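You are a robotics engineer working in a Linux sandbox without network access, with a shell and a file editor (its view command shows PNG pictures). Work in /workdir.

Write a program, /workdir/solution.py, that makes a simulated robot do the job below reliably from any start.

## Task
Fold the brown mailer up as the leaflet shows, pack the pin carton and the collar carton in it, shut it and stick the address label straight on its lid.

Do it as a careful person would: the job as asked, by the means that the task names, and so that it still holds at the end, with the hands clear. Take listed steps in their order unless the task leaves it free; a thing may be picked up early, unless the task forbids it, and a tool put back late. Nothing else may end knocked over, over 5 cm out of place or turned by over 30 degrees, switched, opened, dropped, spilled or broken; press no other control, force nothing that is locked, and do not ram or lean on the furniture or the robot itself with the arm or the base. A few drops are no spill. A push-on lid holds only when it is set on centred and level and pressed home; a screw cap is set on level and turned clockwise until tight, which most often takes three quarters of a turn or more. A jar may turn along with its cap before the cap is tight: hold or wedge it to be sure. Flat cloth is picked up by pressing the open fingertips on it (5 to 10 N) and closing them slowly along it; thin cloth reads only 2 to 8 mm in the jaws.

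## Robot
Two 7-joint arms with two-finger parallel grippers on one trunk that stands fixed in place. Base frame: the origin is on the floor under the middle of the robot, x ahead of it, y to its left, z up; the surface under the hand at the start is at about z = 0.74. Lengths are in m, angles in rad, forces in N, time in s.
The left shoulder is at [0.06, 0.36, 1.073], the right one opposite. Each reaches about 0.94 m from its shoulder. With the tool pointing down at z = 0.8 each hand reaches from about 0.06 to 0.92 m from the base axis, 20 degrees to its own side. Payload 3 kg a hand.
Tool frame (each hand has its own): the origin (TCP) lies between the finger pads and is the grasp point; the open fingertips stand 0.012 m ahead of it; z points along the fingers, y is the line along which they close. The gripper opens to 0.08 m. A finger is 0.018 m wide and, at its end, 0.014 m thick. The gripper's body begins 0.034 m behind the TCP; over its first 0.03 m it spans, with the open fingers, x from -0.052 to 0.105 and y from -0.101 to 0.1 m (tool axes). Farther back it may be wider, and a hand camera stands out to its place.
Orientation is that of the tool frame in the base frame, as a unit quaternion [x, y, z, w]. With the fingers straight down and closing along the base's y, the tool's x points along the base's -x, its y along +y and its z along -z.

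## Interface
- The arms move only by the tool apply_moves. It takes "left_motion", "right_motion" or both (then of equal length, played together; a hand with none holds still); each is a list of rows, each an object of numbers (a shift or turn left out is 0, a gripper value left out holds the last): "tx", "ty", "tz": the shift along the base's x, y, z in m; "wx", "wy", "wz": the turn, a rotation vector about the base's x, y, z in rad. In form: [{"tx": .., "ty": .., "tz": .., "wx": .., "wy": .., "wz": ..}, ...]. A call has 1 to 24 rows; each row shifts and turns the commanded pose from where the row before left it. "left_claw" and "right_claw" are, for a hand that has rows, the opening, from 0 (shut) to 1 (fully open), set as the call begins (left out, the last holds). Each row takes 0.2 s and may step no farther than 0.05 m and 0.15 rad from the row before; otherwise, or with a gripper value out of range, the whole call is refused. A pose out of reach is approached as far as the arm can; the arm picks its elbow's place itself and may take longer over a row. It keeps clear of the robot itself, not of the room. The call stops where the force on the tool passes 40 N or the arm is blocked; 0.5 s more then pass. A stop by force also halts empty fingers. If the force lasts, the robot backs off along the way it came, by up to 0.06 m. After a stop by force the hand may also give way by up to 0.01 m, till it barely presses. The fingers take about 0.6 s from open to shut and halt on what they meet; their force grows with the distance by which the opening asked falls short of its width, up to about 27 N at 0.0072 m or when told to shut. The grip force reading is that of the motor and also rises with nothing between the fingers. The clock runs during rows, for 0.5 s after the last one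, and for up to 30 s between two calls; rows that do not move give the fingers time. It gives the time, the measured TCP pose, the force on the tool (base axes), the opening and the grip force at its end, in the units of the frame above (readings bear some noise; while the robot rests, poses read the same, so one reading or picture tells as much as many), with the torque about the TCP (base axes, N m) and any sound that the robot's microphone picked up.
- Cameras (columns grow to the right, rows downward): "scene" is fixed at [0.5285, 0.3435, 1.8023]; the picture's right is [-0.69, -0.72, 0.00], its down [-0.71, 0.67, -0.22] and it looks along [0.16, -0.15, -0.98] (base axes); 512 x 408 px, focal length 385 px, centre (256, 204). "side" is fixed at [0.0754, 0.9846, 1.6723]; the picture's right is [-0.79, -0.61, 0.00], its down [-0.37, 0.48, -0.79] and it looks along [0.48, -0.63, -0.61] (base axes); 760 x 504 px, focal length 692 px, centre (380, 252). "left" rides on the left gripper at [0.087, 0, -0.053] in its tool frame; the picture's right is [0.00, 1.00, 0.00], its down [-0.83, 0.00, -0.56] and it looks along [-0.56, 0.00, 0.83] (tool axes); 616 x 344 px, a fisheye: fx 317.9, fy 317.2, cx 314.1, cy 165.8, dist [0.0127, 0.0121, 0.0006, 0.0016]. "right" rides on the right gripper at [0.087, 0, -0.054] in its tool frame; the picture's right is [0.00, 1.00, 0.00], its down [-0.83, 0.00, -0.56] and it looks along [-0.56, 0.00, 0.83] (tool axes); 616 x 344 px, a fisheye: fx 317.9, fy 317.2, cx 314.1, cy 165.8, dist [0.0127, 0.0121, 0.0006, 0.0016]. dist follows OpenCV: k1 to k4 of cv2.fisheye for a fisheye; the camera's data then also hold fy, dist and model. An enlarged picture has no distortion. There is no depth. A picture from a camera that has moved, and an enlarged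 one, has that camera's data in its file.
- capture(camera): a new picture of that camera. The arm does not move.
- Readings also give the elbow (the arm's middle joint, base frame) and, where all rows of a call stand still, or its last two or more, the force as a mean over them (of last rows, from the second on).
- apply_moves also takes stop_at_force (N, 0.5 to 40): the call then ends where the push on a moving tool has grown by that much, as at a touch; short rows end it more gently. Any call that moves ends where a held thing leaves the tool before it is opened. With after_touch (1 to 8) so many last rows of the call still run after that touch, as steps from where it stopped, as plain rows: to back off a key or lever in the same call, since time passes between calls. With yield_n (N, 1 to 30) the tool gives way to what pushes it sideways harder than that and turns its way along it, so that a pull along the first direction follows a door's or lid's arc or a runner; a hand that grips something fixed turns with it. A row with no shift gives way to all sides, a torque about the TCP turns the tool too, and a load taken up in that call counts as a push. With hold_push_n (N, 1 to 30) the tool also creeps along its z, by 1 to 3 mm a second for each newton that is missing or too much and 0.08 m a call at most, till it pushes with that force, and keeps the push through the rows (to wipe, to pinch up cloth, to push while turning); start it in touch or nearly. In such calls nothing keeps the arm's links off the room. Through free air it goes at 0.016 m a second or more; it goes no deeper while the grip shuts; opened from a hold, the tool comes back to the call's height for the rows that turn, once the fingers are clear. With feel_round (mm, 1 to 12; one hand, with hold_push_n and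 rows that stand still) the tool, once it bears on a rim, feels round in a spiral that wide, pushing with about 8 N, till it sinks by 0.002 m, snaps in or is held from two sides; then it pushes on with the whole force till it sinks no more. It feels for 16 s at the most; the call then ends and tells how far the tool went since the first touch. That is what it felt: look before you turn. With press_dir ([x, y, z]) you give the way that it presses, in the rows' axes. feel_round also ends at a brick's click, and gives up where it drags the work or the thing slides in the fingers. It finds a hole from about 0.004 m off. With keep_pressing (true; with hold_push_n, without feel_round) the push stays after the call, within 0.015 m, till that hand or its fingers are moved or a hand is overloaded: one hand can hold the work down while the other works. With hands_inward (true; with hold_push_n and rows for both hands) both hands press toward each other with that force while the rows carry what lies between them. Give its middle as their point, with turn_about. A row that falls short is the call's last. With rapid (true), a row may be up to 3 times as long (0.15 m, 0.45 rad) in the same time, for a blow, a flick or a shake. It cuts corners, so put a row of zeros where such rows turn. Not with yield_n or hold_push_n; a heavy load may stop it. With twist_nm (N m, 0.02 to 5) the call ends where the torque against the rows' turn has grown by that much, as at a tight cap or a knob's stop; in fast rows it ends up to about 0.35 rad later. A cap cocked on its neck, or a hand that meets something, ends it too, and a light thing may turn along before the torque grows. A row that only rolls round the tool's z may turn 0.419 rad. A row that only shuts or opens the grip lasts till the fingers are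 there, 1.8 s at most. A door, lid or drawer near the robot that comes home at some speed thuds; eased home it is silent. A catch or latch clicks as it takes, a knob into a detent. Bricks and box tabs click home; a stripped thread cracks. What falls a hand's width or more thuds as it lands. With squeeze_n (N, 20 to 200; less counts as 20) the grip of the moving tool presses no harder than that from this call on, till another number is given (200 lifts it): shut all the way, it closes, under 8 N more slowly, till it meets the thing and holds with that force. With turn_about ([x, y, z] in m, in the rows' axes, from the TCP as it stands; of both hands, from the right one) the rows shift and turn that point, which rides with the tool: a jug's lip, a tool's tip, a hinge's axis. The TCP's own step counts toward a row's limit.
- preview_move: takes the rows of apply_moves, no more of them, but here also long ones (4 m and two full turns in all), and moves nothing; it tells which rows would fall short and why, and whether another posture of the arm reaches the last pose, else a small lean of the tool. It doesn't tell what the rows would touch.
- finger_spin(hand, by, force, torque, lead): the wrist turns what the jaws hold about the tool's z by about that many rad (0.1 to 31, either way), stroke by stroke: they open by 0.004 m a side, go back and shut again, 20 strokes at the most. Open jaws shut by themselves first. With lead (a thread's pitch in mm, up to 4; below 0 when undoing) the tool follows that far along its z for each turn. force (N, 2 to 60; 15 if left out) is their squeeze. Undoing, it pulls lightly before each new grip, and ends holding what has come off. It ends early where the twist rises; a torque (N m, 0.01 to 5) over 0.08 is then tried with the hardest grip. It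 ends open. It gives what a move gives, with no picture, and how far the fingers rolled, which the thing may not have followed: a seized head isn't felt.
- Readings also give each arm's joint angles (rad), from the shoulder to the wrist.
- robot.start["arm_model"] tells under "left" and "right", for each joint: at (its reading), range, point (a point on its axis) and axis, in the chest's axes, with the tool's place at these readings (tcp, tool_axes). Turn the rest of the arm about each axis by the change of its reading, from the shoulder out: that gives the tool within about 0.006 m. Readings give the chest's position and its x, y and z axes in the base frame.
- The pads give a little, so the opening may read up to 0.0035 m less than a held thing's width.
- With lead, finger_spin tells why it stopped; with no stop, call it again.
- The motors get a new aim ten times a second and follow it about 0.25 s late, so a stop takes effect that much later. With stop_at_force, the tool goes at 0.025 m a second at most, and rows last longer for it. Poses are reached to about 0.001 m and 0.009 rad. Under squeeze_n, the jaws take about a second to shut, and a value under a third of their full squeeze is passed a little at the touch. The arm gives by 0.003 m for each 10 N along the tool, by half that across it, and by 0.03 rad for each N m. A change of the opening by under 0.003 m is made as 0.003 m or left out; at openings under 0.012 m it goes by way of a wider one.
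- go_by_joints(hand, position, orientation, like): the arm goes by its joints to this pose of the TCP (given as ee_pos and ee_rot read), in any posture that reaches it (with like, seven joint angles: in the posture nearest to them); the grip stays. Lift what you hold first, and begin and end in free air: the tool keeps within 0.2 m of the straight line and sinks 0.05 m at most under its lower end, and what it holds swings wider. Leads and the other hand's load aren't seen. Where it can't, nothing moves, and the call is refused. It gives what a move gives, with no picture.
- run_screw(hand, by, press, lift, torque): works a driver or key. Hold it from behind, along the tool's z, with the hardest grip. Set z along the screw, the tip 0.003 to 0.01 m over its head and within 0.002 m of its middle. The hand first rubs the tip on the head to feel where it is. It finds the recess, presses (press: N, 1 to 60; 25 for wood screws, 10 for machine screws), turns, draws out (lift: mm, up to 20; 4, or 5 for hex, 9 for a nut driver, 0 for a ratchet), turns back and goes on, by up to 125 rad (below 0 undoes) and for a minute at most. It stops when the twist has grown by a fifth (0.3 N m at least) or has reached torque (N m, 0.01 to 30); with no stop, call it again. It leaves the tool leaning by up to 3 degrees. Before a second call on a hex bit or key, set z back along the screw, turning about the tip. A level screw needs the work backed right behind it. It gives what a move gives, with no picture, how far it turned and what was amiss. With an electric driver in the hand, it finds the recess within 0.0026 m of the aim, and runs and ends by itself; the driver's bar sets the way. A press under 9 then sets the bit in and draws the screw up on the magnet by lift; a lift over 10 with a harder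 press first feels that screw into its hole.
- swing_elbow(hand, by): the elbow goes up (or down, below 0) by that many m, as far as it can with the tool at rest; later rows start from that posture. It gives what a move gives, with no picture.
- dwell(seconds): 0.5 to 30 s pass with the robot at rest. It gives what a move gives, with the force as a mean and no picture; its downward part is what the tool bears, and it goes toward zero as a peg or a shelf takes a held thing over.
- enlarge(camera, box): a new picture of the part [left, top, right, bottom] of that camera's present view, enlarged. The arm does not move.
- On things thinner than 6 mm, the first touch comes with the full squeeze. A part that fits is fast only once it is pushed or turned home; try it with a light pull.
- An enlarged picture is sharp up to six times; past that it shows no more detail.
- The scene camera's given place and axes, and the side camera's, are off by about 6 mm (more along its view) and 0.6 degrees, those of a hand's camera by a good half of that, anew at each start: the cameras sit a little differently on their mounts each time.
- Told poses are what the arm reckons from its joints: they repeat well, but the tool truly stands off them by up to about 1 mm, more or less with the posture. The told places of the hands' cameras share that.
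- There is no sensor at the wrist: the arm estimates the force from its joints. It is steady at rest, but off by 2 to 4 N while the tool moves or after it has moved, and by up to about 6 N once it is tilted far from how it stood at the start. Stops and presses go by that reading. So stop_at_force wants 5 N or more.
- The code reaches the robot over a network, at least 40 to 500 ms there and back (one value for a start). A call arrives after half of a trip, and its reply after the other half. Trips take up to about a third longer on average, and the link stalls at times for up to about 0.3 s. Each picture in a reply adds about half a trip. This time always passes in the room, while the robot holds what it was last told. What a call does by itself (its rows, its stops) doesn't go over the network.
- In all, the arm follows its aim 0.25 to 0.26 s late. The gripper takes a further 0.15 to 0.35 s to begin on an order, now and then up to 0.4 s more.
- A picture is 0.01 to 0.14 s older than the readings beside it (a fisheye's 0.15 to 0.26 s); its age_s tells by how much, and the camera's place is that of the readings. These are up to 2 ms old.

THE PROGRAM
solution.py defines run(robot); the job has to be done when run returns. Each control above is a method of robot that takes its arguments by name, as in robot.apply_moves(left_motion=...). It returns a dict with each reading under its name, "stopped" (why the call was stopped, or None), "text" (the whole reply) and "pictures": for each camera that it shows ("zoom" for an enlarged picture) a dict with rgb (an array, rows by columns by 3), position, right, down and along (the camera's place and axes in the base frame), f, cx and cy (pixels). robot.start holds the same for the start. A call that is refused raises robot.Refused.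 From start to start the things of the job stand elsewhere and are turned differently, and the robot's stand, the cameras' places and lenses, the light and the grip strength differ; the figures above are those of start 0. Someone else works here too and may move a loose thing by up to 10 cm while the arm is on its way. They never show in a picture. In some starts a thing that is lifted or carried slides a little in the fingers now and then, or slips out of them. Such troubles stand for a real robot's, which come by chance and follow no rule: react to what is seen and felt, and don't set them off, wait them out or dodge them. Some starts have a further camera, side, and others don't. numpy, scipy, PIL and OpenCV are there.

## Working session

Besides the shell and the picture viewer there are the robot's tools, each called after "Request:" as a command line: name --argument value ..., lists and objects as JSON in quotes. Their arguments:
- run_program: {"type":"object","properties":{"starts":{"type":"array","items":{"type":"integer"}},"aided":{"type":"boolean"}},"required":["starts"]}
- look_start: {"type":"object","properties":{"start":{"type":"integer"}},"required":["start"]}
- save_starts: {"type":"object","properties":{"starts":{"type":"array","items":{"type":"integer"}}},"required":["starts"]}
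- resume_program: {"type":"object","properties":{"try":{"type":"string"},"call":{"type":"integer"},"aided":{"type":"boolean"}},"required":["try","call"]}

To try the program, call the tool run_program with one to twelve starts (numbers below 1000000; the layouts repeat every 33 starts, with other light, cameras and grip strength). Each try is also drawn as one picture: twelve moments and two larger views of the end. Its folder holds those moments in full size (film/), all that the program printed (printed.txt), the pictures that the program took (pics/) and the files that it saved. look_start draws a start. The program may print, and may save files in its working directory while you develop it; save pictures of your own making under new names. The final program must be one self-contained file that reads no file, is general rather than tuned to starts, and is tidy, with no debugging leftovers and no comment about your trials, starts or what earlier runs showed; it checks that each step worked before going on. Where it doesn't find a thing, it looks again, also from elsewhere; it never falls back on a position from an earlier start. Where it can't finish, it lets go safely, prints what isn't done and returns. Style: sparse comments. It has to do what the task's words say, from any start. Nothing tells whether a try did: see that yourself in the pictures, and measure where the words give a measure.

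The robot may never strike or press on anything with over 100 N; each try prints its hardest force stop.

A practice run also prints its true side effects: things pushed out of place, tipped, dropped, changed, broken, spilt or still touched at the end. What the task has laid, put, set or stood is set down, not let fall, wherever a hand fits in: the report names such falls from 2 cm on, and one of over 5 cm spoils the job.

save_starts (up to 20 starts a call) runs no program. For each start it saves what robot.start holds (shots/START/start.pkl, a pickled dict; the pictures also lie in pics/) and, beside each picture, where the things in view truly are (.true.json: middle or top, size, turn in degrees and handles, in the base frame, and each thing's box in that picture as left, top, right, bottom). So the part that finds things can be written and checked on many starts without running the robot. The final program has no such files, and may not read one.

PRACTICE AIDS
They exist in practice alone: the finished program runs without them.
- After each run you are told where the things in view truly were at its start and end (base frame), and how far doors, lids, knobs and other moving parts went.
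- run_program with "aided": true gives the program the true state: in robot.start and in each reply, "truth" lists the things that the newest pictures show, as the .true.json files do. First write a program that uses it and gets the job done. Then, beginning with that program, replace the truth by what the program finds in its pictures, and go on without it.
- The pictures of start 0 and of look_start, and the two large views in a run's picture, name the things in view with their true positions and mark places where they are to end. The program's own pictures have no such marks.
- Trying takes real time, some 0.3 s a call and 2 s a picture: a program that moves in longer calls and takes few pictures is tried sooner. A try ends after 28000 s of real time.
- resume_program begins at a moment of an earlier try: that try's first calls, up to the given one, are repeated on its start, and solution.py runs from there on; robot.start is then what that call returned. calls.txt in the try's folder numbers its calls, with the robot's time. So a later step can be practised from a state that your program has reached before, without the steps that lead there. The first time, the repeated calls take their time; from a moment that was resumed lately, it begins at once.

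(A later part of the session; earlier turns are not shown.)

```bash
cd /workdir; cat src/e_steps.py | head -420
```

```text
SIDE_HAND = {1: "right", -1: "left"}
CAGE_REACH = 785

# Inner corners of the blank: x, y and the way out of them. Two opposite ones hold it on all sides.
NOOK_PAIRS = [((s * 133, 53.5, s, 1), (-s * 133, -53.5, -s, -1)) for s in (1, -1)] + [
    ((s * 72.7, 209, s, 1), (-s * 133, -53.5, -s, -1)) for s in (1, -1)]


def in_nook(nook, place, camera, gap):
    """Where the shut fingers stand in a nook of the blank."""
    x, y, out_x, out_y = nook
    along, across = abs(cos(camera - place[2])), abs(sin(camera - place[2]))
    return frame_at(place).point([x + out_x * (9 * along + 14 * across + gap),
                                  y + out_y * (9 * across + 14 * along + gap), 0])


def best_cage(arms, table, way, failed):
    """(merit, the nook and bearing for each hand, the part of the way) for the hold that takes the blank farthest."""
    def merit(spare):
        spare = np.minimum.accumulate(spare)
        count = int((spare > 0).sum())
        return count + min(spare[count - 1], 50) / 10 * min(count / 12, 1), count

    def hold(hand, nook):
        options = []
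        for camera in range(90, 271, 30):
            tips = np.array([in_nook(nook, place, camera, 4)[:2] for place in way])
            spare = np.minimum(CAGE_REACH - np.linalg.norm(tips - 1000 * arms.chains[hand].points[0][:2], axis=1),
                               table.clearance(HAND_RIM, np.c_[tips, np.full(len(tips), camera)]))
            spare *= (hand, nook, camera) not in failed
            options.append((merit(spare)[0] - abs(camera - 180) / 50, camera, tips, spare))
        return max(options, key=lambda option: option[0])[1:]

    best = (0, None, way[:1])
    for nooks in NOOK_PAIRS + [pair[::-1] for pair in NOOK_PAIRS]:
        cameras, (left, right), spares = zip(*map(hold, HANDS, nooks))
        value, count = merit(np.min([*spares, (left - right)[:, 1] / 4], 0))
        overhang = table.edge + 10 - min(left[0, 0], right[0, 0])
        value -= min(count / 3, 4) * (overhang > 0)
        if count > 1 and overhang < 70 and value > best[0]:
            best = value, dict(zip(HANDS, zip(nooks, cameras))), way[:count]
    return best


def next_slide(arms, table, blank, goal, failed):
    """The holds and the way of the next slide: towards the goal or, where the arms can't go on, a step aside."""
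    def onward(start):
        way = table.route(FLAT_BLANK, 42, start, goal)
        merit, holds, part = best_cage(arms, table, way, failed)
        return merit + 20 * (len(part) == len(way)), holds, part

    options = [onward(blank)]
    if options[0][0] < 5:
        for bearing in range(0, 360, 45):
            way = place_of(blank) + np.outer(np.arange(0, 80, 12), [cos(bearing), sin(bearing), 0])
            _, holds, part = best_cage(arms, table, way, failed)
            end = frame_at(part[-1])
            if holds and table.clearance(rim(FLAT_BLANK), part[-1]) > 0 and end.point([0, 42, 0])[0] > table.edge + 75:
                options.append((onward(end)[0] - 3, holds, part))
    _, holds, way = max(options, key=lambda option: option[0])
    if holds is None:
        raise Failed("the hands find no hold on the blank")
    return holds, way


def slide_blank(arms, holds, way, edge, unmoved):
    def pose(hand, place, gap, z):
        nook, camera = holds[hand]
        return WORLD.pose(np.r_[in_nook(nook, place, camera, gap)[:2], z], hand_rot(camera))

    for hand in HANDS:
        arms.ready(hand, [pose(hand, way[0], 6, TABLE_Z + 80)] + [pose(hand, p, 2, TABLE_Z) for p in way[::4]])
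        arms.go(hand, pose(hand, way[0], 6, TABLE_Z + 80), jaws=0, rest=1)
    unmoved()
    level = {}
    for hand in sorted(HANDS, key=lambda hand: -arms.at(hand)[0]):
        if not arms.move({hand: pose(hand, way[0], 6, TABLE_Z + 8)}, speed=25, rest=1, stop_at_force=12):
            raise Mishap(f"the {hand} hand met something")
        if level and arms.at(hand)[0] < edge + 10:
            level[hand] = level[OTHER[hand]] + 0.2
        else:
            arms.touch_down(hand, 14, TABLE_Z)
            level[hand] = arms.at(hand)[2] + 1.3
        arms.go(hand, pose(hand, way[0], 6, level[hand]))
    unmoved()
    arms.move({hand: pose(hand, way[0], 1.5, level[hand]) for hand in HANDS}, speed=20)
    if arms.move({hand: [pose(hand, place, 1.5, level[hand]) for place in way] for hand in HANDS},
                 speed=25, stop_at_force=10):
        arms.move({hand: pose(hand, way[-1], 5, level[hand] + 1) for hand in HANDS}, speed=20)
    arms.move({hand: arms.shifted(hand, [0, 0, 100]) for hand in HANDS}, speed=100)


def hold_down(arms, hand, pose_at, force, opening, unmoved):
    """Presses the blank to the table; pose_at(z) is the hand's pose at that height."""
    arms.ready(hand, [pose_at(130), pose_at(3)])
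    arms.go(hand, pose_at(130), jaws=opening, rest=1)
    unmoved()
    arms.go(hand, pose_at(9), rest=1)
    arms.touch_down(hand, 12, TABLE_Z + 3)
    unmoved()
    arms.press(hand, force)


def lift_edge(arms, hand, hinge, end, height, pose_at):
    """Raises a flat panel by friction on its cut edge, which lies at this height, then gets the fingertips under it.

    pose_at(out, z, lean) is the pose with the fingertips' edge that far out from the box's middle.
    """
    def on_arc(beyond, a):
        r = end - hinge + beyond
        return pose_at(hinge + r * cos(a), level + r * sin(a), 0)

    def under(a, lean, depth, overlap):
        r = end - hinge - overlap
        return pose_at(hinge + r * cos(a) - depth * sin(lean), 1.5 + r * sin(a) - depth * cos(lean), lean)

    if height > 37:
        arms.go(hand, [pose_at(end + 45, 100, 30), pose_at(end + 30, 28, 30)], speed=100)
        return
    arms.go(hand, pose_at(end + 6, 7, 0), speed=100, rest=1)
    arms.touch_down(hand, 13, TABLE_Z)
    level = arms.at(hand)[2] - TABLE_Z + 0.3
    arms.go(hand, [on_arc(3, 0), on_arc(-6.5, 0)], speed=10, rest=1)
    dbg_force(arms, hand)
    arms.go(hand, [on_arc(-6.5, a) for a in range(7, 43, 7)], speed=15, rest=3)
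    dbg_force(arms, hand, f"edge {level:.1f}")
    arms.go(hand, [on_arc(19, 42), pose_at(end + 9, 25, 15), under(12, 12, 7, -7)], speed=50)
    arms.go(hand, [under(12, 12, 7, 4.5), under(20, 25, 9, 4.5), under(30, 30, 12, 3.5), under(38, 30, 15, 2.5)],
            speed=20)


def overfold(arms, hand, behind, first, peak):
    """Card springs back, so a wall is pushed far past upright and held there."""
    arms.go(hand, [behind(a) for a in range(first, 141, 10)], speed=40)
    arms.go(hand, [behind(a) for a in np.linspace(144, peak, 4)], speed=15)
    arms.wait(4)
    arms.go(hand, [behind(a) for a in range(150, 69, -10)], speed=40)


def fold_front(arms, box, unmoved):
    def pose_at(out, z, lean):
        return box.pose([0, -out, z], hand_rot(-90, lean), TIP_AHEAD)

    def behind(a):
        lean = np.interp(a, [30, 60, 90, 150], [30, 45, 50, 37])
        return pose_at(HALF_Y + 50 * cos(a) + 1.5 * sin(a), 1.5 + 50 * sin(a) - 1.5 * cos(a), lean)

    hold_down(arms, "left", lambda z: box.pose([0, 32, z], hand_rot(90, 33), TIP_BEHIND), 24, 60, unmoved)
    arms.ready("right", [pose_at(125, 100, 0), pose_at(125, 0, 0), behind(40), behind(90), behind(156)])
    arms.go("right", pose_at(125, 100, 0), jaws=48)
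    lift_edge(arms, "right", HALF_Y, FRONT_Y, box.height("front"), pose_at)
    overfold(arms, "right", behind, 40, 156)
    arms.go("right", [pose_at(100, 60, 40), pose_at(110, 130, 0)])
    arms.rise("left", 100)


def fold_back(arms, box, unmoved):
    """The tuck and the lid are lifted first; the fingers then pass under them to the back wall."""
    def pose_at(out, z, lean):
        return box.pose([0, out, z], hand_rot(90, lean), TIP_AHEAD)

    def behind(a):
        lean = np.interp(a, [90, 150], [50, 35])
        return pose_at(HALF_Y + 52 * cos(a) + 1.5 * sin(a), 1.5 + 52 * sin(a) - 1.5 * cos(a), lean)

    swing = [pose_at(HALF_Y + r * cos(a), r * sin(a), lean)
             for a, r, lean in ((14, 194, 35), (30, 186, 40), (45, 187, 45), (58, 192, 45), (70, 198, 45), (82, 203, 45))]
    round_under = [pose_at(*p) for p in ((150, 185, 45), (215, 160, 45), (250, 110, 45), (240, 35, 42), (185, 34, 42),
                                         (120, 38, 44), (95, 44, 46), (72, 50, 49))]
    hold_down(arms, "right", lambda z: box.pose([-156, 0, z], hand_rot(180, 30), TIP_BEHIND), 30, 70, unmoved)
    arms.ready("left", [pose_at(280, 100, 0), pose_at(280, 0, 0)] + swing + round_under + [behind(156)])
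    arms.go("left", pose_at(280, 100, 0) if box.height("tuck") < 37 else pose_at(340, 130, 0), jaws=40)
    lift_edge(arms, "left", TUCK_Y, END_Y, box.height("tuck"), pose_at)
    arms.go("left", swing, speed=60)
    arms.wait(3)
    arms.go("left", round_under, speed=60)
    overfold(arms, "left", behind, 80, 153)
    arms.go("left", [pose_at(170, 70, 45), pose_at(200, 150, 0)])
    arms.rise("right", 100)


def wall_pinch(box, s, z, lean, ahead=0):
    return box.pose([s * 52, -HALF_Y - 1 - ahead, z], hand_rot(90 - 90 * s, lean))


def pinch_wall(arms, hand, way_in, pose, thickness, unmoved, then=()):
    arms.ready(hand, [*way_in, pose, *then])
    arms.go(hand, way_in, speed=120, jaws=38, rest=1)
    if not arms.move({hand: pose}, speed=25, rest=1, stop_at_force=9):
        raise Mishap("the fingers met the wall's top")
    unmoved()
    if not thickness - 3 < arms.pinch(hand) < thickness + 4:
        raise Mishap("the fingers missed the wall")


def hold_front(arms, box, s, unmoved, lean=35, then=()):
    """Takes the front wall from its end on side s. The hand comes from the front, under the overhanging tuck."""
    way_in = [wall_pinch(box, s, z, lean, ahead) for z, ahead in ((130, 35), (84, 35), (82, 0))]
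    pinch_wall(arms, SIDE_HAND[s], way_in, wall_pinch(box, s, 48, lean), 4, unmoved, then)


def leave_wall(arms, box, hand, away=((0, 0, 34), (0, -35, 42))):
    arms.open(hand, 34)
    arms.go(hand, [arms.shifted(hand, box.rot.apply(step)) for step in away], speed=120)


def drag_box(arms, box, way, unmoved):
    path = [wall_pinch(frame_at(place), -1, 48.5, 0) for place in way]
    hold_front(arms, box, -1, unmoved, 0, path[::4])
    arms.go("left", path, speed=60, spin=25, rest=2)
    leave_wall(arms, frame_at(way[-1]), "left")


def start_back_ear(arms, box, s):
    """Pushes the back ear out from under the lid's wing, where an upright hand can't get at it."""
    def pose(out, y, z=28):
        return box.pose([s * out, y, z], hand_rot(90 - 90 * s, 40, 90 - 105 * s), TIP_AHEAD)

    hand = SIDE_HAND[s]
    arms.ready(hand, [pose(190, 36, 130), pose(114, 36), pose(104, -6)])
    arms.go(hand, pose(190, 36, 130), jaws=80)
    arms.go(hand, [pose(150, 36), pose(114, 36)], speed=80)
    arms.go(hand, pose(114, 20), speed=30)
    arms.go(hand, [pose(112, 8), pose(104, -8), pose(98, -12)], speed=30, jaws=40)
    arms.wait(3)
    arms.go(hand, [pose(112, 5), pose(150, 5), pose(190, 0, 130)], speed=80)


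def fold_ear(arms, box, s, end):
    """end is 1 for the back ear and -1 for the front ear."""
    def behind(a):
        lean = np.interp(a, [25, 60, 90], [28, 22, 16]) if end > 0 else 0
        off = 1.5 + 7 * abs(sin(a)) + 9 * abs(cos(a))
        tip = [s * (EAR_X + 37 * cos(a) + off * sin(a)), end * (HALF_Y + 1 - 37 * sin(a) + off * cos(a)), 28 + 4 * end]
        return box.pose(tip, hand_rot(-90, lean), (0, s * 47, 12))

    def beside(a, out, y, z):
        p, q = behind(a)
        return p + box.rot.apply([s * out, y, z]), q

    hand = SIDE_HAND[s]
    first, peak = (25, 155) if end > 0 else (-35, 147)
    arms.ready(hand, [beside(first, 30, -20, 100)] + [behind(a) for a in (first, 60, 100, peak)])
    arms.go(hand, beside(first, 30, -20, 100), jaws=80)
    arms.go(hand, [beside(first, 25 * (end > 0), 0, 0), behind(first)], speed=80)
    arms.go(hand, [behind(a) for a in np.linspace(first, peak, 14)], speed=40)
    arms.wait(4)
    arms.go(hand, [behind(a) for a in range(peak - 15, 59, -15)], speed=50)
    arms.go(hand, beside(60, 30, -20 * (end > 0), 110))


def fold_ears(arms, box, s, unmoved):
    hold_front(arms, box, -s, unmoved)
    start_back_ear(arms, box, s)
    fold_ear(arms, box, s, 1)
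    fold_ear(arms, box, s, -1)
    leave_wall(arms, box, SIDE_HAND[-s])


def raise_side(arms, box, s, unmoved):
    def pose_at(out, z, lean):
        return box.pose([s * out, -60, z], hand_rot(90 - 90 * s, lean), TIP_AHEAD)

    def behind(a):
        return pose_at(HALF_X + 116 * cos(a), 1.5 + 116 * sin(a), np.interp(a, [20, 50], [33, 45]))

    hand, holder = SIDE_HAND[s], SIDE_HAND[-s]
    hold_front(arms, box, -s, unmoved)
    arms.press(holder, 20)
    arms.ready(hand, [pose_at(230, 100, 0), pose_at(230, 5, 0), pose_at(205, 25, 30), behind(60), behind(105)])
    arms.go(hand, pose_at(230, 100, 0), jaws=64)
    lift_edge(arms, hand, INNER_X - 2, END_X, box.height(("inner", s)), pose_at)
    arms.go(hand, [behind(a) for a in np.linspace(20, 104, 9)], speed=60)
    arms.wait(3)
    arms.go(hand, [behind(a) for a in (90, 75, 60, 45)] + [pose_at(215, 110, 40)], speed=70)
    leave_wall(arms, box, holder)


def square_back(arms, box, s):
    """Draws the back wall upright by the tuck, so that its ear lies fully inside the side wall."""
    def pose(y, z):
        return box.pose([s * 50, y, z], hand_rot(90 - 90 * s, 22))

    hand = SIDE_HAND[s]
    arms.ready(hand, [pose(68, 250), pose(-8, 195)])
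    arms.go(hand, [pose(68, 250), pose(68, 195)], jaws=80, speed=100)
    arms.go(hand, pose(-8, 195), speed=60, rest=3)
    arms.go(hand, pose(45, 195), speed=25)
    arms.go(hand, pose(45, 260))


def astride(box, s, inner, z, opening):
    """The jaws across side wall s, with the inner pad this far from the box's middle."""
    return box.pose([s * (inner + opening / 2), -8, z], hand_rot(-90))


def roll_side(arms, box, s, lean_back, unmoved):
    """Rolls the upright side over the ears and down into the box."""
    def behind(a):
        return astride(box, s, 85 - 36 * sin(a) + np.interp(a, [70, 90], [15.5, 0]), 68 + 36 * cos(a), 80)

    hand, holder = SIDE_HAND[s], SIDE_HAND[-s]
    hold_front(arms, box, -s, unmoved)
    arms.press(holder, 20)
    if lean_back:
        square_back(arms, box, s)
    arms.ready(hand, [astride(box, s, 200, 200, 80), behind(90), astride(box, s, 80, 24, 10)])
    arms.go(hand, [astride(box, s, 200, 200, 80), astride(box, s, 200, 95, 80)], jaws=80)
    arms.go(hand, [astride(box, s, 150, 104, 80), behind(0)], speed=50)
    arms.go(hand, [behind(a) for a in range(15, 91, 15)], speed=30)
    leave_wall(arms, box, holder, [(-s * 80, 0, 100)])
    for inner, z, opening in ((50, 66, 52), (52, 45, 52), (56, 30, 40), (68, 24, 24)):
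        arms.go(hand, astride(box, s, inner, z, opening), speed=25, jaws=opening)
    seat_tab(arms, box, s)


def seat_tab(arms, box, s):
    """Squeezes the two layers together and pushes the inner one down until its tab clicks into the slot."""
    hand, clicks = SIDE_HAND[s], arms.clicks
    arms.go(hand, astride(box, s, 72, 26, 19), speed=25, jaws=19, rest=1)
    for _ in range(4):
        arms.go(hand, astride(box, s, 77.8, 26, 14), speed=20, jaws=14, rest=3, squeeze_n=200)
        arms.go(hand, astride(box, s, 80, 26, 10), speed=20, jaws=0, rest=7)
        for _ in range(4):
            if arms.width(hand) > 11.5:
                arms.wait(2)
        arms.pinch(hand)
        for z in (17, 12, 8, 4):
            arms.move({hand: astride(box, s, 80, z, 10)}, speed=10, rest=2)
            if arms.clicks > clicks or arms.force(hand)[2] > 30:
                break
        if arms.clicks > clicks:
            break
    arms.go(hand, astride(box, s, 65, 14, 40), speed=20, jaws=40, rest=2)
    arms.go(hand, astride(box, s, 65, 130, 40))


def fold_wing(arms, box, s, unmoved):
    def radius(a):
        return np.interp(a, [90, 150], [36, 30])

    def behind(a, opening, r=None):
        r = r or radius(a)
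        y = HALF_Y + 1 - r * sin(a) + 1.5 * cos(a) + np.interp(a, [70, 110], [14, 0]) + opening / 2
        return box.pose([s * (WING_X + r * cos(a) + 5.5 * sin(a)), y, 112], hand_rot(90 - 90 * s, 65))

    hand, holder = SIDE_HAND[s], SIDE_HAND[-s]
    pinch_wall(arms, holder, [box.pose([-s * 84.8, -45, 110], hand_rot(-90, 20))],
               box.pose([-s * 84.8, -30, 48], hand_rot(-90, 20)), 9, unmoved)
    arms.press(holder, 15)
    p, q = behind(-15, 70, 100)
    over = p + [0, 0, 60], q
    arms.ready(hand, [over, behind(-15, 70), behind(90, 70), behind(160, 20)])
    arms.go(hand, over, jaws=70)
    arms.go(hand, behind(-25, 70), speed=100)
    arms.go(hand, [behind(a, 70) for a in range(-10, 111, 15)], speed=40)
    for a in (125, 140, 150, 160):
        opening = radius(a) * sin(a) + (13 if a < 145 else 5)
        arms.go(hand, behind(a, opening), speed=30, jaws=opening, rest=2)
    arms.wait(4)
    arms.go(hand, behind(130, 45), speed=30, jaws=45)
    arms.go(hand, [behind(a, 70) for a in (110, 85, 70)], speed=50, jaws=70)
    arms.go(hand, arms.shifted(hand, box.rot.apply([s * 80, 0, 60])))
    leave_wall(arms, box, holder, [(0, -20, 60)])


def ridge(lid):
    """(y, z) of the crease between the lid and the tuck."""
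    return np.array([HALF_Y + 0.5 - (TUCK_Y - LID_Y) * sin(lid), HEIGHT + (TUCK_Y - LID_Y) * cos(lid)])


def over_lid(box, y, z):
    return box.pose([0, y, z], hand_rot(180))


def fold_tuck(arms, box, unmoved):
    """The palm bears on the tuck's edge, so the lid stays upright."""
    def palm_on_edge(tuck, above=0):
        lid = np.interp(tuck, [17, 85], [0, 5])
        y, z = ridge(lid) + (END_Y - TUCK_Y - 2) * np.array([-sin(lid + tuck), cos(lid + tuck)])
        return over_lid(box, y + 26, z + 1.5 * sin(lid + tuck) - 46 + above)

    arms.ready("left", [palm_on_edge(17, 70), palm_on_edge(85)])
    arms.go("left", palm_on_edge(17, 70), jaws=80, rest=1)
    unmoved()
    arms.go("left", palm_on_edge(17, 10), speed=100, rest=1)
    arms.go("left", [palm_on_edge(a) for a in np.linspace(17, 85, 12)], speed=25)
    arms.wait(4)
    arms.go("left", [palm_on_edge(a) for a in (70, 55, 40)], speed=50)
    arms.rise("left", 60)


def shut_lid(arms, box, unmoved):
    """The fingers straddle the ridge: one swings the lid down, the other keeps the tuck bent past the front wall."""
    def roof(lid, opening):
        front = 66 - lid
        depth = (opening - 1.5 / cos(front) - 1.5 / cos(lid)) / (sin(front) / cos(front) + sin(lid) / cos(lid))
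        y, z = ridge(lid)
        return over_lid(box, y + (depth * sin(lid) + 1.5) / cos(lid) - opening / 2, z - depth)

    y, z = ridge(0) - [6, 0]
    arms.ready("left", [over_lid(box, y, z + 60), roof(30, 38), over_lid(box, -42, 58)])
    arms.go("left", over_lid(box, y, z + 60), jaws=42, rest=2)
    unmoved()
    arms.go("left", over_lid(box, y, z - 7), speed=30)
    for low, high, opening in ((3, 30, 38), (34, 42, 44), (45, 50, 52), (53, 74, 60)):
        arms.go("left", [roof(a, opening) for a in np.linspace(low, high, 6)], speed=30, jaws=opening)
    for y, z, opening in ((-30, 76, 60), (-36, 72, 44), (-42, 68, 32), (-42, 58, 32)):
        arms.go("left", over_lid(box, y, z), speed=15, rest=1, jaws=opening)
    arms.wait(5)
    arms.go("left", over_lid(box, -42, 90), speed=20)


def carton_grip(carton, z, lean=0, along=12):
    """The jaws across the carton, with the camera over its +x end."""
    return carton.pose([along, 0, z], hand_rot(0, lean))
```

```bash
cd /workdir; sed -n 420,600p src/e_steps.py
```

```text
def hold_on(arms, carton):
    """The carton's frame, turned to suit the left hand, and the least lean with which that hand reaches it."""
    for lean in (0, 14, -14, 26, -26, -38):
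        for yaw in sorted((carton.yaw, carton.yaw + 180), key=lambda yaw: -cos(yaw - 130)):
            frame = Frame(*carton.origin, 105 + wrap(yaw - 105))
            if arms.reaches("left", [carton_grip(frame, 90, lean, 30), carton_grip(frame, 10, lean)]):
                return frame, lean
    raise Failed("a carton is out of reach")


def carry_path(start, goal, lean):
    count = 2 + int(abs(goal.yaw - start.yaw) / 30)
    return [carton_grip(frame_at(place), 42, lean) for place in np.linspace(place_of(start), place_of(goal), count)]


def fetch_carton(arms, name, carton, goal, look):
    """Takes the carton by its top half and carries it, low over the table, to the goal. Gives the hand's lean."""
    carton, lean = hold_on(arms, carton)
    over = carton_grip(carton, 90, lean, 30)
    arms.ready("left", [over, carton_grip(carton, 10, lean)] + carry_path(carton, goal, lean))
    arms.go("left", over, jaws=80, rest=2)
    seen = look(carton)
    if seen is None or np.linalg.norm(seen.origin - carton.origin) > 30:
        raise Mishap(f"the {name} isn't where it was")
    carton = Frame(*seen.origin, carton.yaw + wrap(2 * (seen.yaw - carton.yaw)) / 2)
    arms.go("left", carton_grip(carton, 40, lean), speed=100)
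    if not arms.move({"left": carton_grip(carton, 10, lean)}, speed=25, rest=1, stop_at_force=9):
        raise Mishap(f"the fingers met the {name}'s top")
    if abs(arms.pinch("left") - CARTONS[name][1]) > 5:
        raise Mishap(f"the fingers missed the {name}")
    arms.laden.add("left")
    arms.go("left", carry_path(carton, goal, lean), speed=120)
    return lean


def set_down(arms, name, pose):
    arms.move({"left": pose}, speed=25, rest=1, stop_at_force=9)
    if abs(arms.width("left") - CARTONS[name][1]) > 5:
        raise Mishap(f"the {name} slipped out")
    arms.open("left", CARTONS[name][1] + 10)
    arms.rise("left", 60)


def park_carton(arms, name, carton, spot, look):
    lean = fetch_carton(arms, name, carton, spot, look)
    set_down(arms, name, carton_grip(spot, 10, lean))


def pack_carton(arms, name, carton, box, x, look, in_hand):
    """The carton goes in across the box, as deep as the palm lets it."""
    def pose(x, y, z):
        return box.pose([x, y, z], hand_rot(-90))

    beside = Frame(*box.point([-230, -8, 0]), 180 + wrap(box.yaw + 90))
    fetch_carton(arms, name, carton, beside, look)
    way = [pose(-200, -20, 42), pose(-200, -20, 92), pose(x, -17, 92)]
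    arms.go("left", way, speed=120, rest=2)
    slid = in_hand()
    if slid is None or not -15 < slid[0] < 6 or abs(slid[2]) > 10:
        arms.go("left", way[::-1] + [carton_grip(beside, 42)], speed=120)
        set_down(arms, name, carton_grip(beside, 10))
        raise Mishap(f"the {name} slid in the fingers")
    y = slid[0] - 11.5
    arms.go("left", [pose(x, y, 85), pose(x, y, 76)], speed=50)
    set_down(arms, name, pose(x, y, 22))
    arms.go("left", pose(x, -45, 110))


def label_pitch(skew):
    return 30 + max(abs(skew) / 7, abs(skew) / 3 - 7)


def label_depth(skew):
    """How far the fingertips stay from the label's middle, where its glue begins."""
    return 24 + 9 * abs(sin(skew))


def label_path(frame, skew, flip, steps):
    """Poses of the hand lying down, jaws over and under the label; a step is (y, back along the fingers, z)."""
    q = rot("x", -label_pitch(skew)) * rot("z", skew) * hand_rot(180 * flip, 90, -90)
    return [frame.pose([back * sin(skew), y - label_depth(skew) - back * cos(skew), z], q) for y, back, z in steps]


def taking_path(label, skew, flip):
    return label_path(label, skew, flip, ((0, 22, 130), (0, 24, 15), (0, 22, 2), (0, 0, 1), (3, 0, 22), (-6, 0, 70),
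                                          (-10, 0, 130)))


def laying_path(lid, skew, flip, slope=None):
    """The label hangs from the fingers at this slope, so its far end lands first."""
    length, slope = label_depth(skew) + LABEL[1] / 2, slope or label_pitch(skew) + 4
    y, z = length * (1 - cos(slope)), length * sin(slope)
    return label_path(lid, skew, flip, ((-16, 0, 180), (y, 0, z + 10), (y, 0, z), (6.5, 0, 24), (3.5, 0, 15),
                                        (8, 0, 24), (8, 22, 28), (8, 47, 36), (8, 70, 70)))


def on_lid(box, x=0, y=0, yaw=0):
    return Frame(*box.point([LABEL_X + x, y, 63]), box.yaw + yaw)


def dab(box, y, z, lean=0, x=0):
    return on_lid(box).pose([x, y, z + 0.7 + 0.045 * y], hand_rot(90, lean), TIP_BEHIND if lean else TIP)


def holding_path(arms, box, hand):
    """The way in for the hand that holds the label's far end down."""
    return [dab(box, 50, 60, 25, -150 * arms.chains[hand].outward), dab(box, 50, 40, 25), dab(box, 33, 5, 25)]


def label_grip(arms, label, box, tried):
    """(hand, skew, flip): a hold, as straight as may be, with which one arm can both take the label and lay it."""
    hands = [OTHER[hand] for hand in HANDS if arms.reaches(hand, holding_path(arms, box, hand))]
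    best, grip = -1, None
    for skew, hand, flip in itertools.product((0, 15, -15, 30, -30, 42, -42, 52, -52), hands, (0, 1)):
        cost = abs(skew) / 400 + 0.1 * sum(earlier[:2] == (hand, skew) for earlier in tried)
        if best < 0.3 - cost:
            take = arms.chains[hand].postures(taking_path(label, skew, flip), True)
            lay = take and arms.chains[hand].postures(laying_path(on_lid(box), skew, flip), True)
            if lay:
                swing = np.abs(take[0][1] - lay[0][1]).max() > 2.5
                merit = min(take[0][0], lay[0][0], 0.3) - cost - 0.12 * swing
                if merit > best:
                    best, grip = merit, (hand, skew, flip)
    if grip is None:
        raise Failed("the arms find no hold on the label")
    return grip


def take_label(arms, label, hand, skew, flip, look):
    path, side = taking_path(label, skew, flip), arms.chains[OTHER[hand]].outward
    watching = [WORLD.pose([*(label.origin[:2] + [-60, 330 * side]), 1048], hand_rot(90 * side, 15))]
    for arm in HANDS[::-1]:
        arms.ready(arm, path if arm == hand else watching, level=arm == hand)
    arms.go(hand, path[1:3], speed=100, jaws=30, rest=2)
    seen = look(OTHER[hand])
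    note(f"label again {seen and place_of(seen) - place_of(label)}")
    if seen is not None and np.linalg.norm(seen.origin - label.origin) > 8:
        raise Mishap("the label isn't where it was")
    arms.go(hand, path[3], speed=40, rest=1)
    arms.pinch(hand)
    arms.laden.add(hand)
    arms.go(hand, path[4:], speed=25)


def carry_label(arms, box, hand, skew, flip):
    side = arms.chains[hand].outward
    watching = [box.pose([200 * side, 60, 308], hand_rot(90 - 90 * side))]
    for arm in HANDS:
        arms.ready(arm, laying_path(on_lid(box), skew, flip) if arm == hand else watching, level=arm == hand)


def lay_label(arms, box, hand, skew, flip, in_hand):
    """One hand lays the label's far end on the lid and lets go while the other holds that end down."""
    arms.go(hand, laying_path(on_lid(box), skew, flip)[:2], speed=100, rest=3)
    off = in_hand(Frame(*arms.at(hand), box.yaw), label_depth(skew), label_pitch(skew))
    if off is None:
        raise Failed("the label isn't in the fingers")
    path, holder = laying_path(on_lid(box, *-off[:3]), skew, flip, off[3]), OTHER[hand]
    way_in = holding_path(arms, box, holder)
    arms.ready(holder, way_in)
    arms.go(holder, way_in[0], jaws=16)
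    arms.go(hand, path[1:5], speed=15, rest=2)
    arms.go(holder, way_in, speed=100)
    arms.move({holder: dab(box, 33, -6, 25)}, speed=6, stop_at_force=6)
    arms.press(holder, 10)
    arms.laden.discard(hand)
    arms.go(hand, path[5], speed=20, jaws=16, rest=2)
    arms.go(hand, path[6:], speed=20)
    arms.rise(holder, 20)
    arms.go(holder, way_in[1::-1], speed=100)


def press_label(arms, box, hand):
    arms.ready(hand, [dab(box, 29, 0), dab(box, -30, 0)])
    for y in (29, 14, -1, -16, -30):
        arms.go(hand, [dab(box, y, 15), dab(box, y, 4)], speed=80, jaws=16)
        arms.move({hand: dab(box, y, -5)}, speed=8, rest=3)
        arms.go(hand, dab(box, y, 15), speed=60)
```

```bash
cd /workdir; cat src/f_job.py; cat src/b_model.py
```

```text
PARKED = {"left": WORLD.pose([380, 600, 1048], hand_rot(135)), "right": WORLD.pose([380, -540, 1048], hand_rot(225))}
TRIES = 4


def both(name, angle):
    return {(name, s): angle for s in (1, -1)}


class Job:
    def __init__(self, robot):
        self.arms = Arms(robot)
        self.eyes = Eyes(robot)
        self.box = self.misfit = self.table = self.places = None
        self.folds, self.cartons = {}, {}

    def park(self):
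        for hand in self.arms.latest_first():
            self.arms.ready(hand, [PARKED[hand]])

    def let_go(self):
        for hand in self.arms.latest_first():
            self.arms.withdraw(hand)

    def tries(self, what, step):
        """Repeats a step until it tells that its work is done."""
        for _ in range(TRIES):
            try:
                if step():
                    return
            except Mishap as mishap:
                note(f"{what}: {mishap}")
                self.let_go()
        raise Failed(f"couldn't {what}")

    def find(self, what, spot, hands):
        """Looks with the scene camera, then with the hands' cameras from one place after another."""
        found = spot(self.eyes.view("scene"))
        if found is None:
            self.park()
            found = spot(self.eyes.view("scene"))
        for hand in hands:
            side = self.arms.chains[hand].outward
            for x, y, camera in ((430, 500, 180), (430, 250, 180), (400, 30, 180), (620, 450, 110), (620, 150, 110)):
                if found is None:
                    self.arms.ready(hand, [WORLD.pose([x, side * y, 1048], hand_rot(side * camera))])
                    found = spot(self.eyes.view(hand))
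                    if found is not None or y == 150:
                        self.park()
        if found is None:
            raise Failed(f"can't find {what}")
        return found

    def watch(self, middle, back=110, aside=300, camera=110, lean=15):
        """Views of this point from the scene camera and from a hand high up on either side."""
        for hand in self.arms.latest_first():
            side = self.arms.chains[hand].outward
            x, y = np.clip(middle[0] - back, 330, 620), middle[1] + side * aside
            self.arms.ready(hand, [WORLD.pose([x, y, 1048], hand_rot(side * camera, lean))])
        self.arms.wait(0.5)
        return self.views(middle)

    def views(self, middle):
        return [self.eyes.close_up(middle, 300)] + [self.eyes.view(hand) for hand in HANDS]

    def find_mailer(self, folds):
        def spot(view):
            score, *place = spot_mailer(view, folds)
            return frame_at(place) if score > 0.6 else None

        return self.find("the mailer", spot, HANDS)

    def look(self, *others, back=110):
        """Measures the mailer, which has one of these sets of folds, most likely the first, or those that it had."""
        states = (*others, self.folds)
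        for _ in range(3):
            views = self.watch(self.box.point([0, 30, 30]), back)
            results = [(*measure_mailer(views, folds, self.box), folds) for folds in states]
            box, misfit, folds = min(results, key=lambda result: result[1] + 60 * (result[2] != states[0]))
            dbg_look(self, results)
            if misfit < 2500:
                self.box, self.misfit, self.folds = box, misfit, folds
                return
            self.box = self.find_mailer(self.folds)
        raise Failed("the mailer doesn't look as it should")

    def unmoved(self):
        views = [self.eyes.close_up(self.box.point([0, 30, 30]), 300)]
        views += [self.eyes.view(hand) for hand in HANDS if self.arms.pose(hand)[0][2] > TRAVEL_Z - 40]
        misfits = [view.misfit(self.box.pieces) for view in views]
        note(f"   unmoved {np.round(misfits)}", 1 if max(misfits) > 200 else 2)
        if max(misfits) > 600 + 3 * self.misfit:
            raise Mishap("the mailer has moved")

    def find_carton(self, name):
        return self.find(f"the {name}", lambda view: spot_carton(view, name), ["left"])

    def carton_look(self, name):
        return lambda near: spot_carton(self.eyes.view("left"), name, near)

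    def find_label(self):
        return self.find("the label", spot_label, ["right"])

    def survey(self):
        def step():
            self.park()
            views.append(self.eyes.view("scene"))
            blank = self.find_mailer({})
            middle = blank.point([0, 50, 0])
            near = self.watch(middle) + self.watch(middle, 170, 170, 180, 0)
            self.box = self.eyes.calibrate(near, blank)
            views.extend(near)
            return self.box is not None

        views = []
        self.tries("measure the blank", step)
        self.park()
        self.arms.wait(0.5)
        views += [self.eyes.view(hand) for hand in HANDS]
        self.cartons = {name: self.find_carton(name) for name in CARTONS}
        loose = mailer_pieces(self.box, {}) + [carton_pieces(*carton)[0] for carton in self.cartons.items()]
        self.table = Table(views, loose, feeder_pieces(self.find_label()))
        edge = self.table.edge
        self.places = (self.table.work_place(FIRST_ROOM, 0, edge + np.array([178, 170, 190]), 60),
                       self.table.work_place(SECOND_ROOM, -90, max(560, edge + 85) + np.array([0, -15, 15, -30]), 0))
        dbg_survey(self)

    def clear_away(self):
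        """Sets the cartons aside, beyond the room that the folding takes."""
        way = self.table.route(FLAT_BLANK, 42, self.box, self.places[0])
        limit = 60 + max(placed(rim(FLAT_BLANK), way).imag.max(), self.places[0].origin[1] + 430,
                         self.places[1].origin[1] + 345)

        def step(name):
            self.cartons[name] = carton = self.find_carton(name)
            if carton.origin[1] > limit and hold_on(self.arms, carton)[1] == 0:
                return True
            others = [frame for other, frame in self.cartons.items() if other != name]
            park_carton(self.arms, name, carton, self.table.free_spot(limit + 15, others), self.carton_look(name))
            self.park()
            return False

        for name in sorted(CARTONS, key=lambda name: -self.cartons[name].origin[1]):
            self.tries(f"set the {name} aside", lambda: step(name))

    def is_at(self, place, within, turned):
        return (np.linalg.norm(self.box.origin - place.origin) < within
                and abs(wrap(self.box.yaw - place.yaw)) < turned)

    def bring_blank(self):
        failed = []
        for _ in range(9):
            self.look()
            if self.is_at(self.places[0], 15, 6):
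                return
            holds, way = next_slide(self.arms, self.table, self.box, self.places[0], failed)
            note(f"slide {holds} {way[0]} {way[-1]}")
            try:
                slide_blank(self.arms, holds, way, self.table.edge, self.unmoved)
            except Mishap as mishap:
                note(f"slide: {mishap}")
                failed.append((self.arms.latest, *holds[self.arms.latest]))
                self.let_go()
            self.box = self.find_mailer({})
        raise Failed("couldn't slide the blank into reach")

    def bring_box(self, place):
        def step():
            if not self.is_at(place, 25, 8):
                way = self.table.route(mailer_pieces(WORLD, self.folds), 0, self.box, place)
                try:
                    drag_box(self.arms, self.box, way, self.unmoved)
                    self.box = place
                except Mishap as mishap:
                    note(f"drag: {mishap}")
                    self.let_go()
                    self.box = self.find_mailer(self.folds)
                self.look()
            return self.is_at(place, 25, 8)

        self.tries("draw the box into reach", step)

    def fold(self, what, change, step, *how, halfway=(), back=110, clicks=0):
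        states = [{**self.folds, **folds} for folds in (change, *halfway)]
        clicks += self.arms.clicks
        for _ in range(TRIES):
            try:
                step(self.arms, self.box, *how, self.unmoved)
            except Mishap as mishap:
                note(f"{what}: {mishap}")
                self.let_go()
            note(what)
            self.look(*states, back=back)
            if self.folds == states[0] and self.arms.clicks >= clicks:
                return
        raise Failed(f"couldn't {what}")

    def fold_up(self):
        self.bring_blank()
        self.fold("raise the front wall", {"front": 88, **both("front ear", -18)}, fold_front,
                  halfway=[{"front": a} for a in (18, 38, 58, 72)])
        self.fold("raise the back wall", {"back": 81, "tuck": 18, **both("back ear", -10)}, fold_back,
                  halfway=[{"back": a, "tuck": 18} for a in (0, 20, 40, 60)])
        self.bring_box(self.places[1])
        for s in (1, -1):
            front, back = {("front ear", s): 88}, {("back ear", s): 87}
            self.fold("turn the ears in", {**front, **back, "back": 76}, fold_ears, s, halfway=(front, back), back=0)
        for s in (1, -1):
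            self.bring_box(self.places[1])
            self.fold("raise a side wall", {("outer", s): 49, ("inner", s): 12}, raise_side, s,
                      halfway=[{("outer", s): a, ("inner", s): 12} for a in (0, 15, 30)])
            self.fold("roll a side wall in", {("outer", s): 90, ("top", s): 91, ("inner", s): 88, "back": 89},
                      roll_side, s, s == 1, halfway=[{("outer", s): 44, ("top", s): 53, ("inner", s): 58}], clicks=1)

    def is_packed(self, name, x):
        self.arms.ready("left", [self.box.pose([0, -10, 310], hand_rot(-90))])
        self.arms.wait(0.5)
        return carton_inside(self.eyes.view("left"), name, self.box, x)

    def pack(self):
        def step(name, x):
            self.look()
            if not self.is_packed(name, x):
                self.park()
                pack_carton(self.arms, name, self.find_carton(name), self.box, x, self.carton_look(name),
                            lambda: carton_in_hand(self.eyes.view("left"), name, self.arms.pose("left")))
            return self.is_packed(name, x)

        self.bring_box(self.places[1])
        for name, x in zip(CARTONS, (-24, 28)):
            self.tries(f"pack the {name}", lambda: step(name, x))
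        self.look()

    def shut(self):
        for s in (1, -1):
            self.fold("fold a wing in", {("wing", s): 93}, fold_wing, s)
        self.fold("fold the tuck", {"tuck": 50}, fold_tuck)
        self.fold("shut the lid", {"lid": 91.5, "tuck": 88, "back": 91}, shut_lid)

    def take_label(self):
        """Gives the hold that a hand has on the label."""
        def step():
            self.park()
            rough = self.find_label()
            over = WORLD.pose([*(rough.origin[:2] - [30, 0]), 930], hand_rot(180))
            self.arms.ready("right", [over])
            self.arms.go("right", over, jaws=80, rest=2)
            label = spot_label(self.eyes.view("right"), rough)
            if label is None:
                raise Mishap("the label isn't where it was")
            grips.append(label_grip(self.arms, label, self.box, grips))
            note(f"label {place_of(label).round(1)} err {terr('address label', label)} grip {grips[-1]}")
            take_label(self.arms, label, *grips[-1], lambda camera: spot_label(self.eyes.view(camera), label))
            return True

        grips = []
        self.tries("take the label", step)
        return grips[-1]

    def label(self):
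        def views(radius):
            return [self.eyes.close_up(self.box.point([0, 0, 70]), radius), self.eyes.view(OTHER[grip[0]])]

        grip = self.take_label()
        carry_label(self.arms, self.box, *grip)
        box, misfit = measure_mailer(views(300), self.folds, self.box)
        note(f"glance {place_of(box) - place_of(self.box)} {misfit}")
        if misfit < 600 and not self.is_at(box, 4, 3):
            self.box = box
        lay_label(self.arms, self.box, *grip, lambda *hold: label_in_hand(views(150), *hold))
        self.arms.ready(grip[0], [PARKED[grip[0]]])
        press_label(self.arms, self.box, OTHER[grip[0]])
        self.look()
        place = label_on_lid(self.views(self.box.point([0, 0, 65])), self.box)
        note(f"label on lid {place}")
        self.park()
        if place is None or abs(place[2]) > 8:
            raise Failed("the label doesn't lie straight on the lid")


def run(robot):
    job = Job(dbg_wrap(robot))
    stages = [("fold the mailer up", (job.survey, job.clear_away, job.fold_up)), ("pack the cartons", (job.pack,)),
              ("shut the mailer", (job.shut,)), ("stick the label on", (job.label,))]
    try:
        while stages:
            for step in stages[0][1]:
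                step()
            del stages[0]
    except (Failed, Mishap, robot.Refused) as trouble:
        print(f"Stopped: {trouble}. Not done: {', '.join(name for name, _ in stages)}.")
        job.let_go()
    dbg_end(job)


# The mailer's frame: x along the front wall, y towards the lid, the origin under the middle of the base.
HALF_X, HALF_Y = 88.2, 51.4
EAR_X, WING_X = 85, 77
FRONT_Y, LID_Y, TUCK_Y, END_Y = 115, 114.5, 214.2, 272
TOP_X, INNER_X, END_X = 151.3, 158.1, 220
HEIGHT = 64.6

CARTONS = {"pin carton": (86, 48, 20), "collar carton": (70, 44, 19)}
LABEL = (56, 76)
FEEDER = (120, 118, 75)
LABEL_TO_FEEDER = 45
LABEL_X = 17


def mirrored(half):
    return half + [(-x, y) for x, y in reversed(half)]


def slab(outline, low, high):
    return np.array([(x, y, z) for z in (low, high) for x, y in outline], float)


def block(width, depth, low, high):
    return slab(mirrored([(width / 2, -depth / 2), (width / 2, depth / 2)]), low, high)


def make_panels():
    """name: (parent, a point of the crease, the way out from it, outline), all on the flat blank."""
    panels = {
        "base": (None, None, None, mirrored([(HALF_X, -HALF_Y), (HALF_X, HALF_Y)])),
        "front": ("base", (0, -HALF_Y), (0, -1), mirrored([(EAR_X, -HALF_Y), (EAR_X, -FRONT_Y)])),
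        "back": ("base", (0, HALF_Y), (0, 1), mirrored([(EAR_X, HALF_Y), (EAR_X, LID_Y)])),
        "lid": ("back", (0, LID_Y), (0, 1), mirrored([(WING_X, LID_Y), (WING_X, TUCK_Y)])),
        "tuck": ("lid", (0, TUCK_Y), (0, 1),
                 mirrored([(72.7, TUCK_Y), (72.7, 251), (70, 261.5), (62.5, 269), (52, END_Y)])),
    }
    ear = [(EAR_X, 54), (133, 54), (133, 96.5), (108, 112), (EAR_X, 113)]
    wing = [(WING_X, 116), (95, 122), (109, 132), (121, 145), (131.5, 160), (131.5, 190), (WING_X, 208.5)]
    for s in (-1, 1):
        def side(points):
            return [(s * x, y) for x, y in points]

        def strip(x0, y0, x1, y1):
            return side([(x0, -y0), (x1, -y1), (x1, y1), (x0, y0)])

        panels.update({
            ("front ear", s): ("front", (s * EAR_X, 0), (s, 0), side([(x, -y) for x, y in ear])),
            ("back ear", s): ("back", (s * EAR_X, 0), (s, 0), side(ear)),
            ("wing", s): ("lid", (s * WING_X, 0), (s, 0), side(wing)),
            ("outer", s): ("base", (s * HALF_X, 0), (s, 0), strip(HALF_X, 53.5, TOP_X, 53.5)),
            ("top", s): (("outer", s), (s * TOP_X, 0), (s, 0), strip(TOP_X, 50.5, INNER_X, 50.5)),
            ("inner", s): (("top", s), (s * INNER_X, 0), (s, 0), strip(INNER_X, 49, END_X, 46.7)),
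        })
    return panels


PANELS = make_panels()


def mailer_pieces(frame, folds):
    """The corners of each panel of the mailer with these fold angles."""
    placed, pieces = {None: (frame.rot.as_matrix(), frame.origin)}, []
    for name, (parent, crease, out, outline) in PANELS.items():
        turn, shift = placed[parent]
        if folds.get(name):
            pivot = np.array([*crease, 1.5])
            fold = cv2.Rodrigues(math.radians(folds[name]) * np.array([out[1], -out[0], 0]))[0]
            turn, shift = turn @ fold, shift + turn @ (pivot - fold @ pivot)
        placed[name] = turn, shift
        pieces.append(slab(outline, 0, 3) @ turn.T + shift)
    return pieces


class Mailer(Frame):
    """The mailer's frame with its fold angles."""

    def __init__(self, x, y, yaw, folds):
        super().__init__(x, y, TABLE_Z, yaw)
        self.pieces = mailer_pieces(self, folds)

    def height(self, panel):
        return self.pieces[list(PANELS).index(panel)][:, 2].max() - TABLE_Z


def feeder_pieces(label):
    return [label.point(block(*LABEL, 0, 0)), label.point(block(*FEEDER[:2], 0, 0) + [0, LABEL_TO_FEEDER, 0])]


def carton_pieces(name, frame):
    length, width, height = CARTONS[name]
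    return [frame.point(block(length, width, 0, height))]
```

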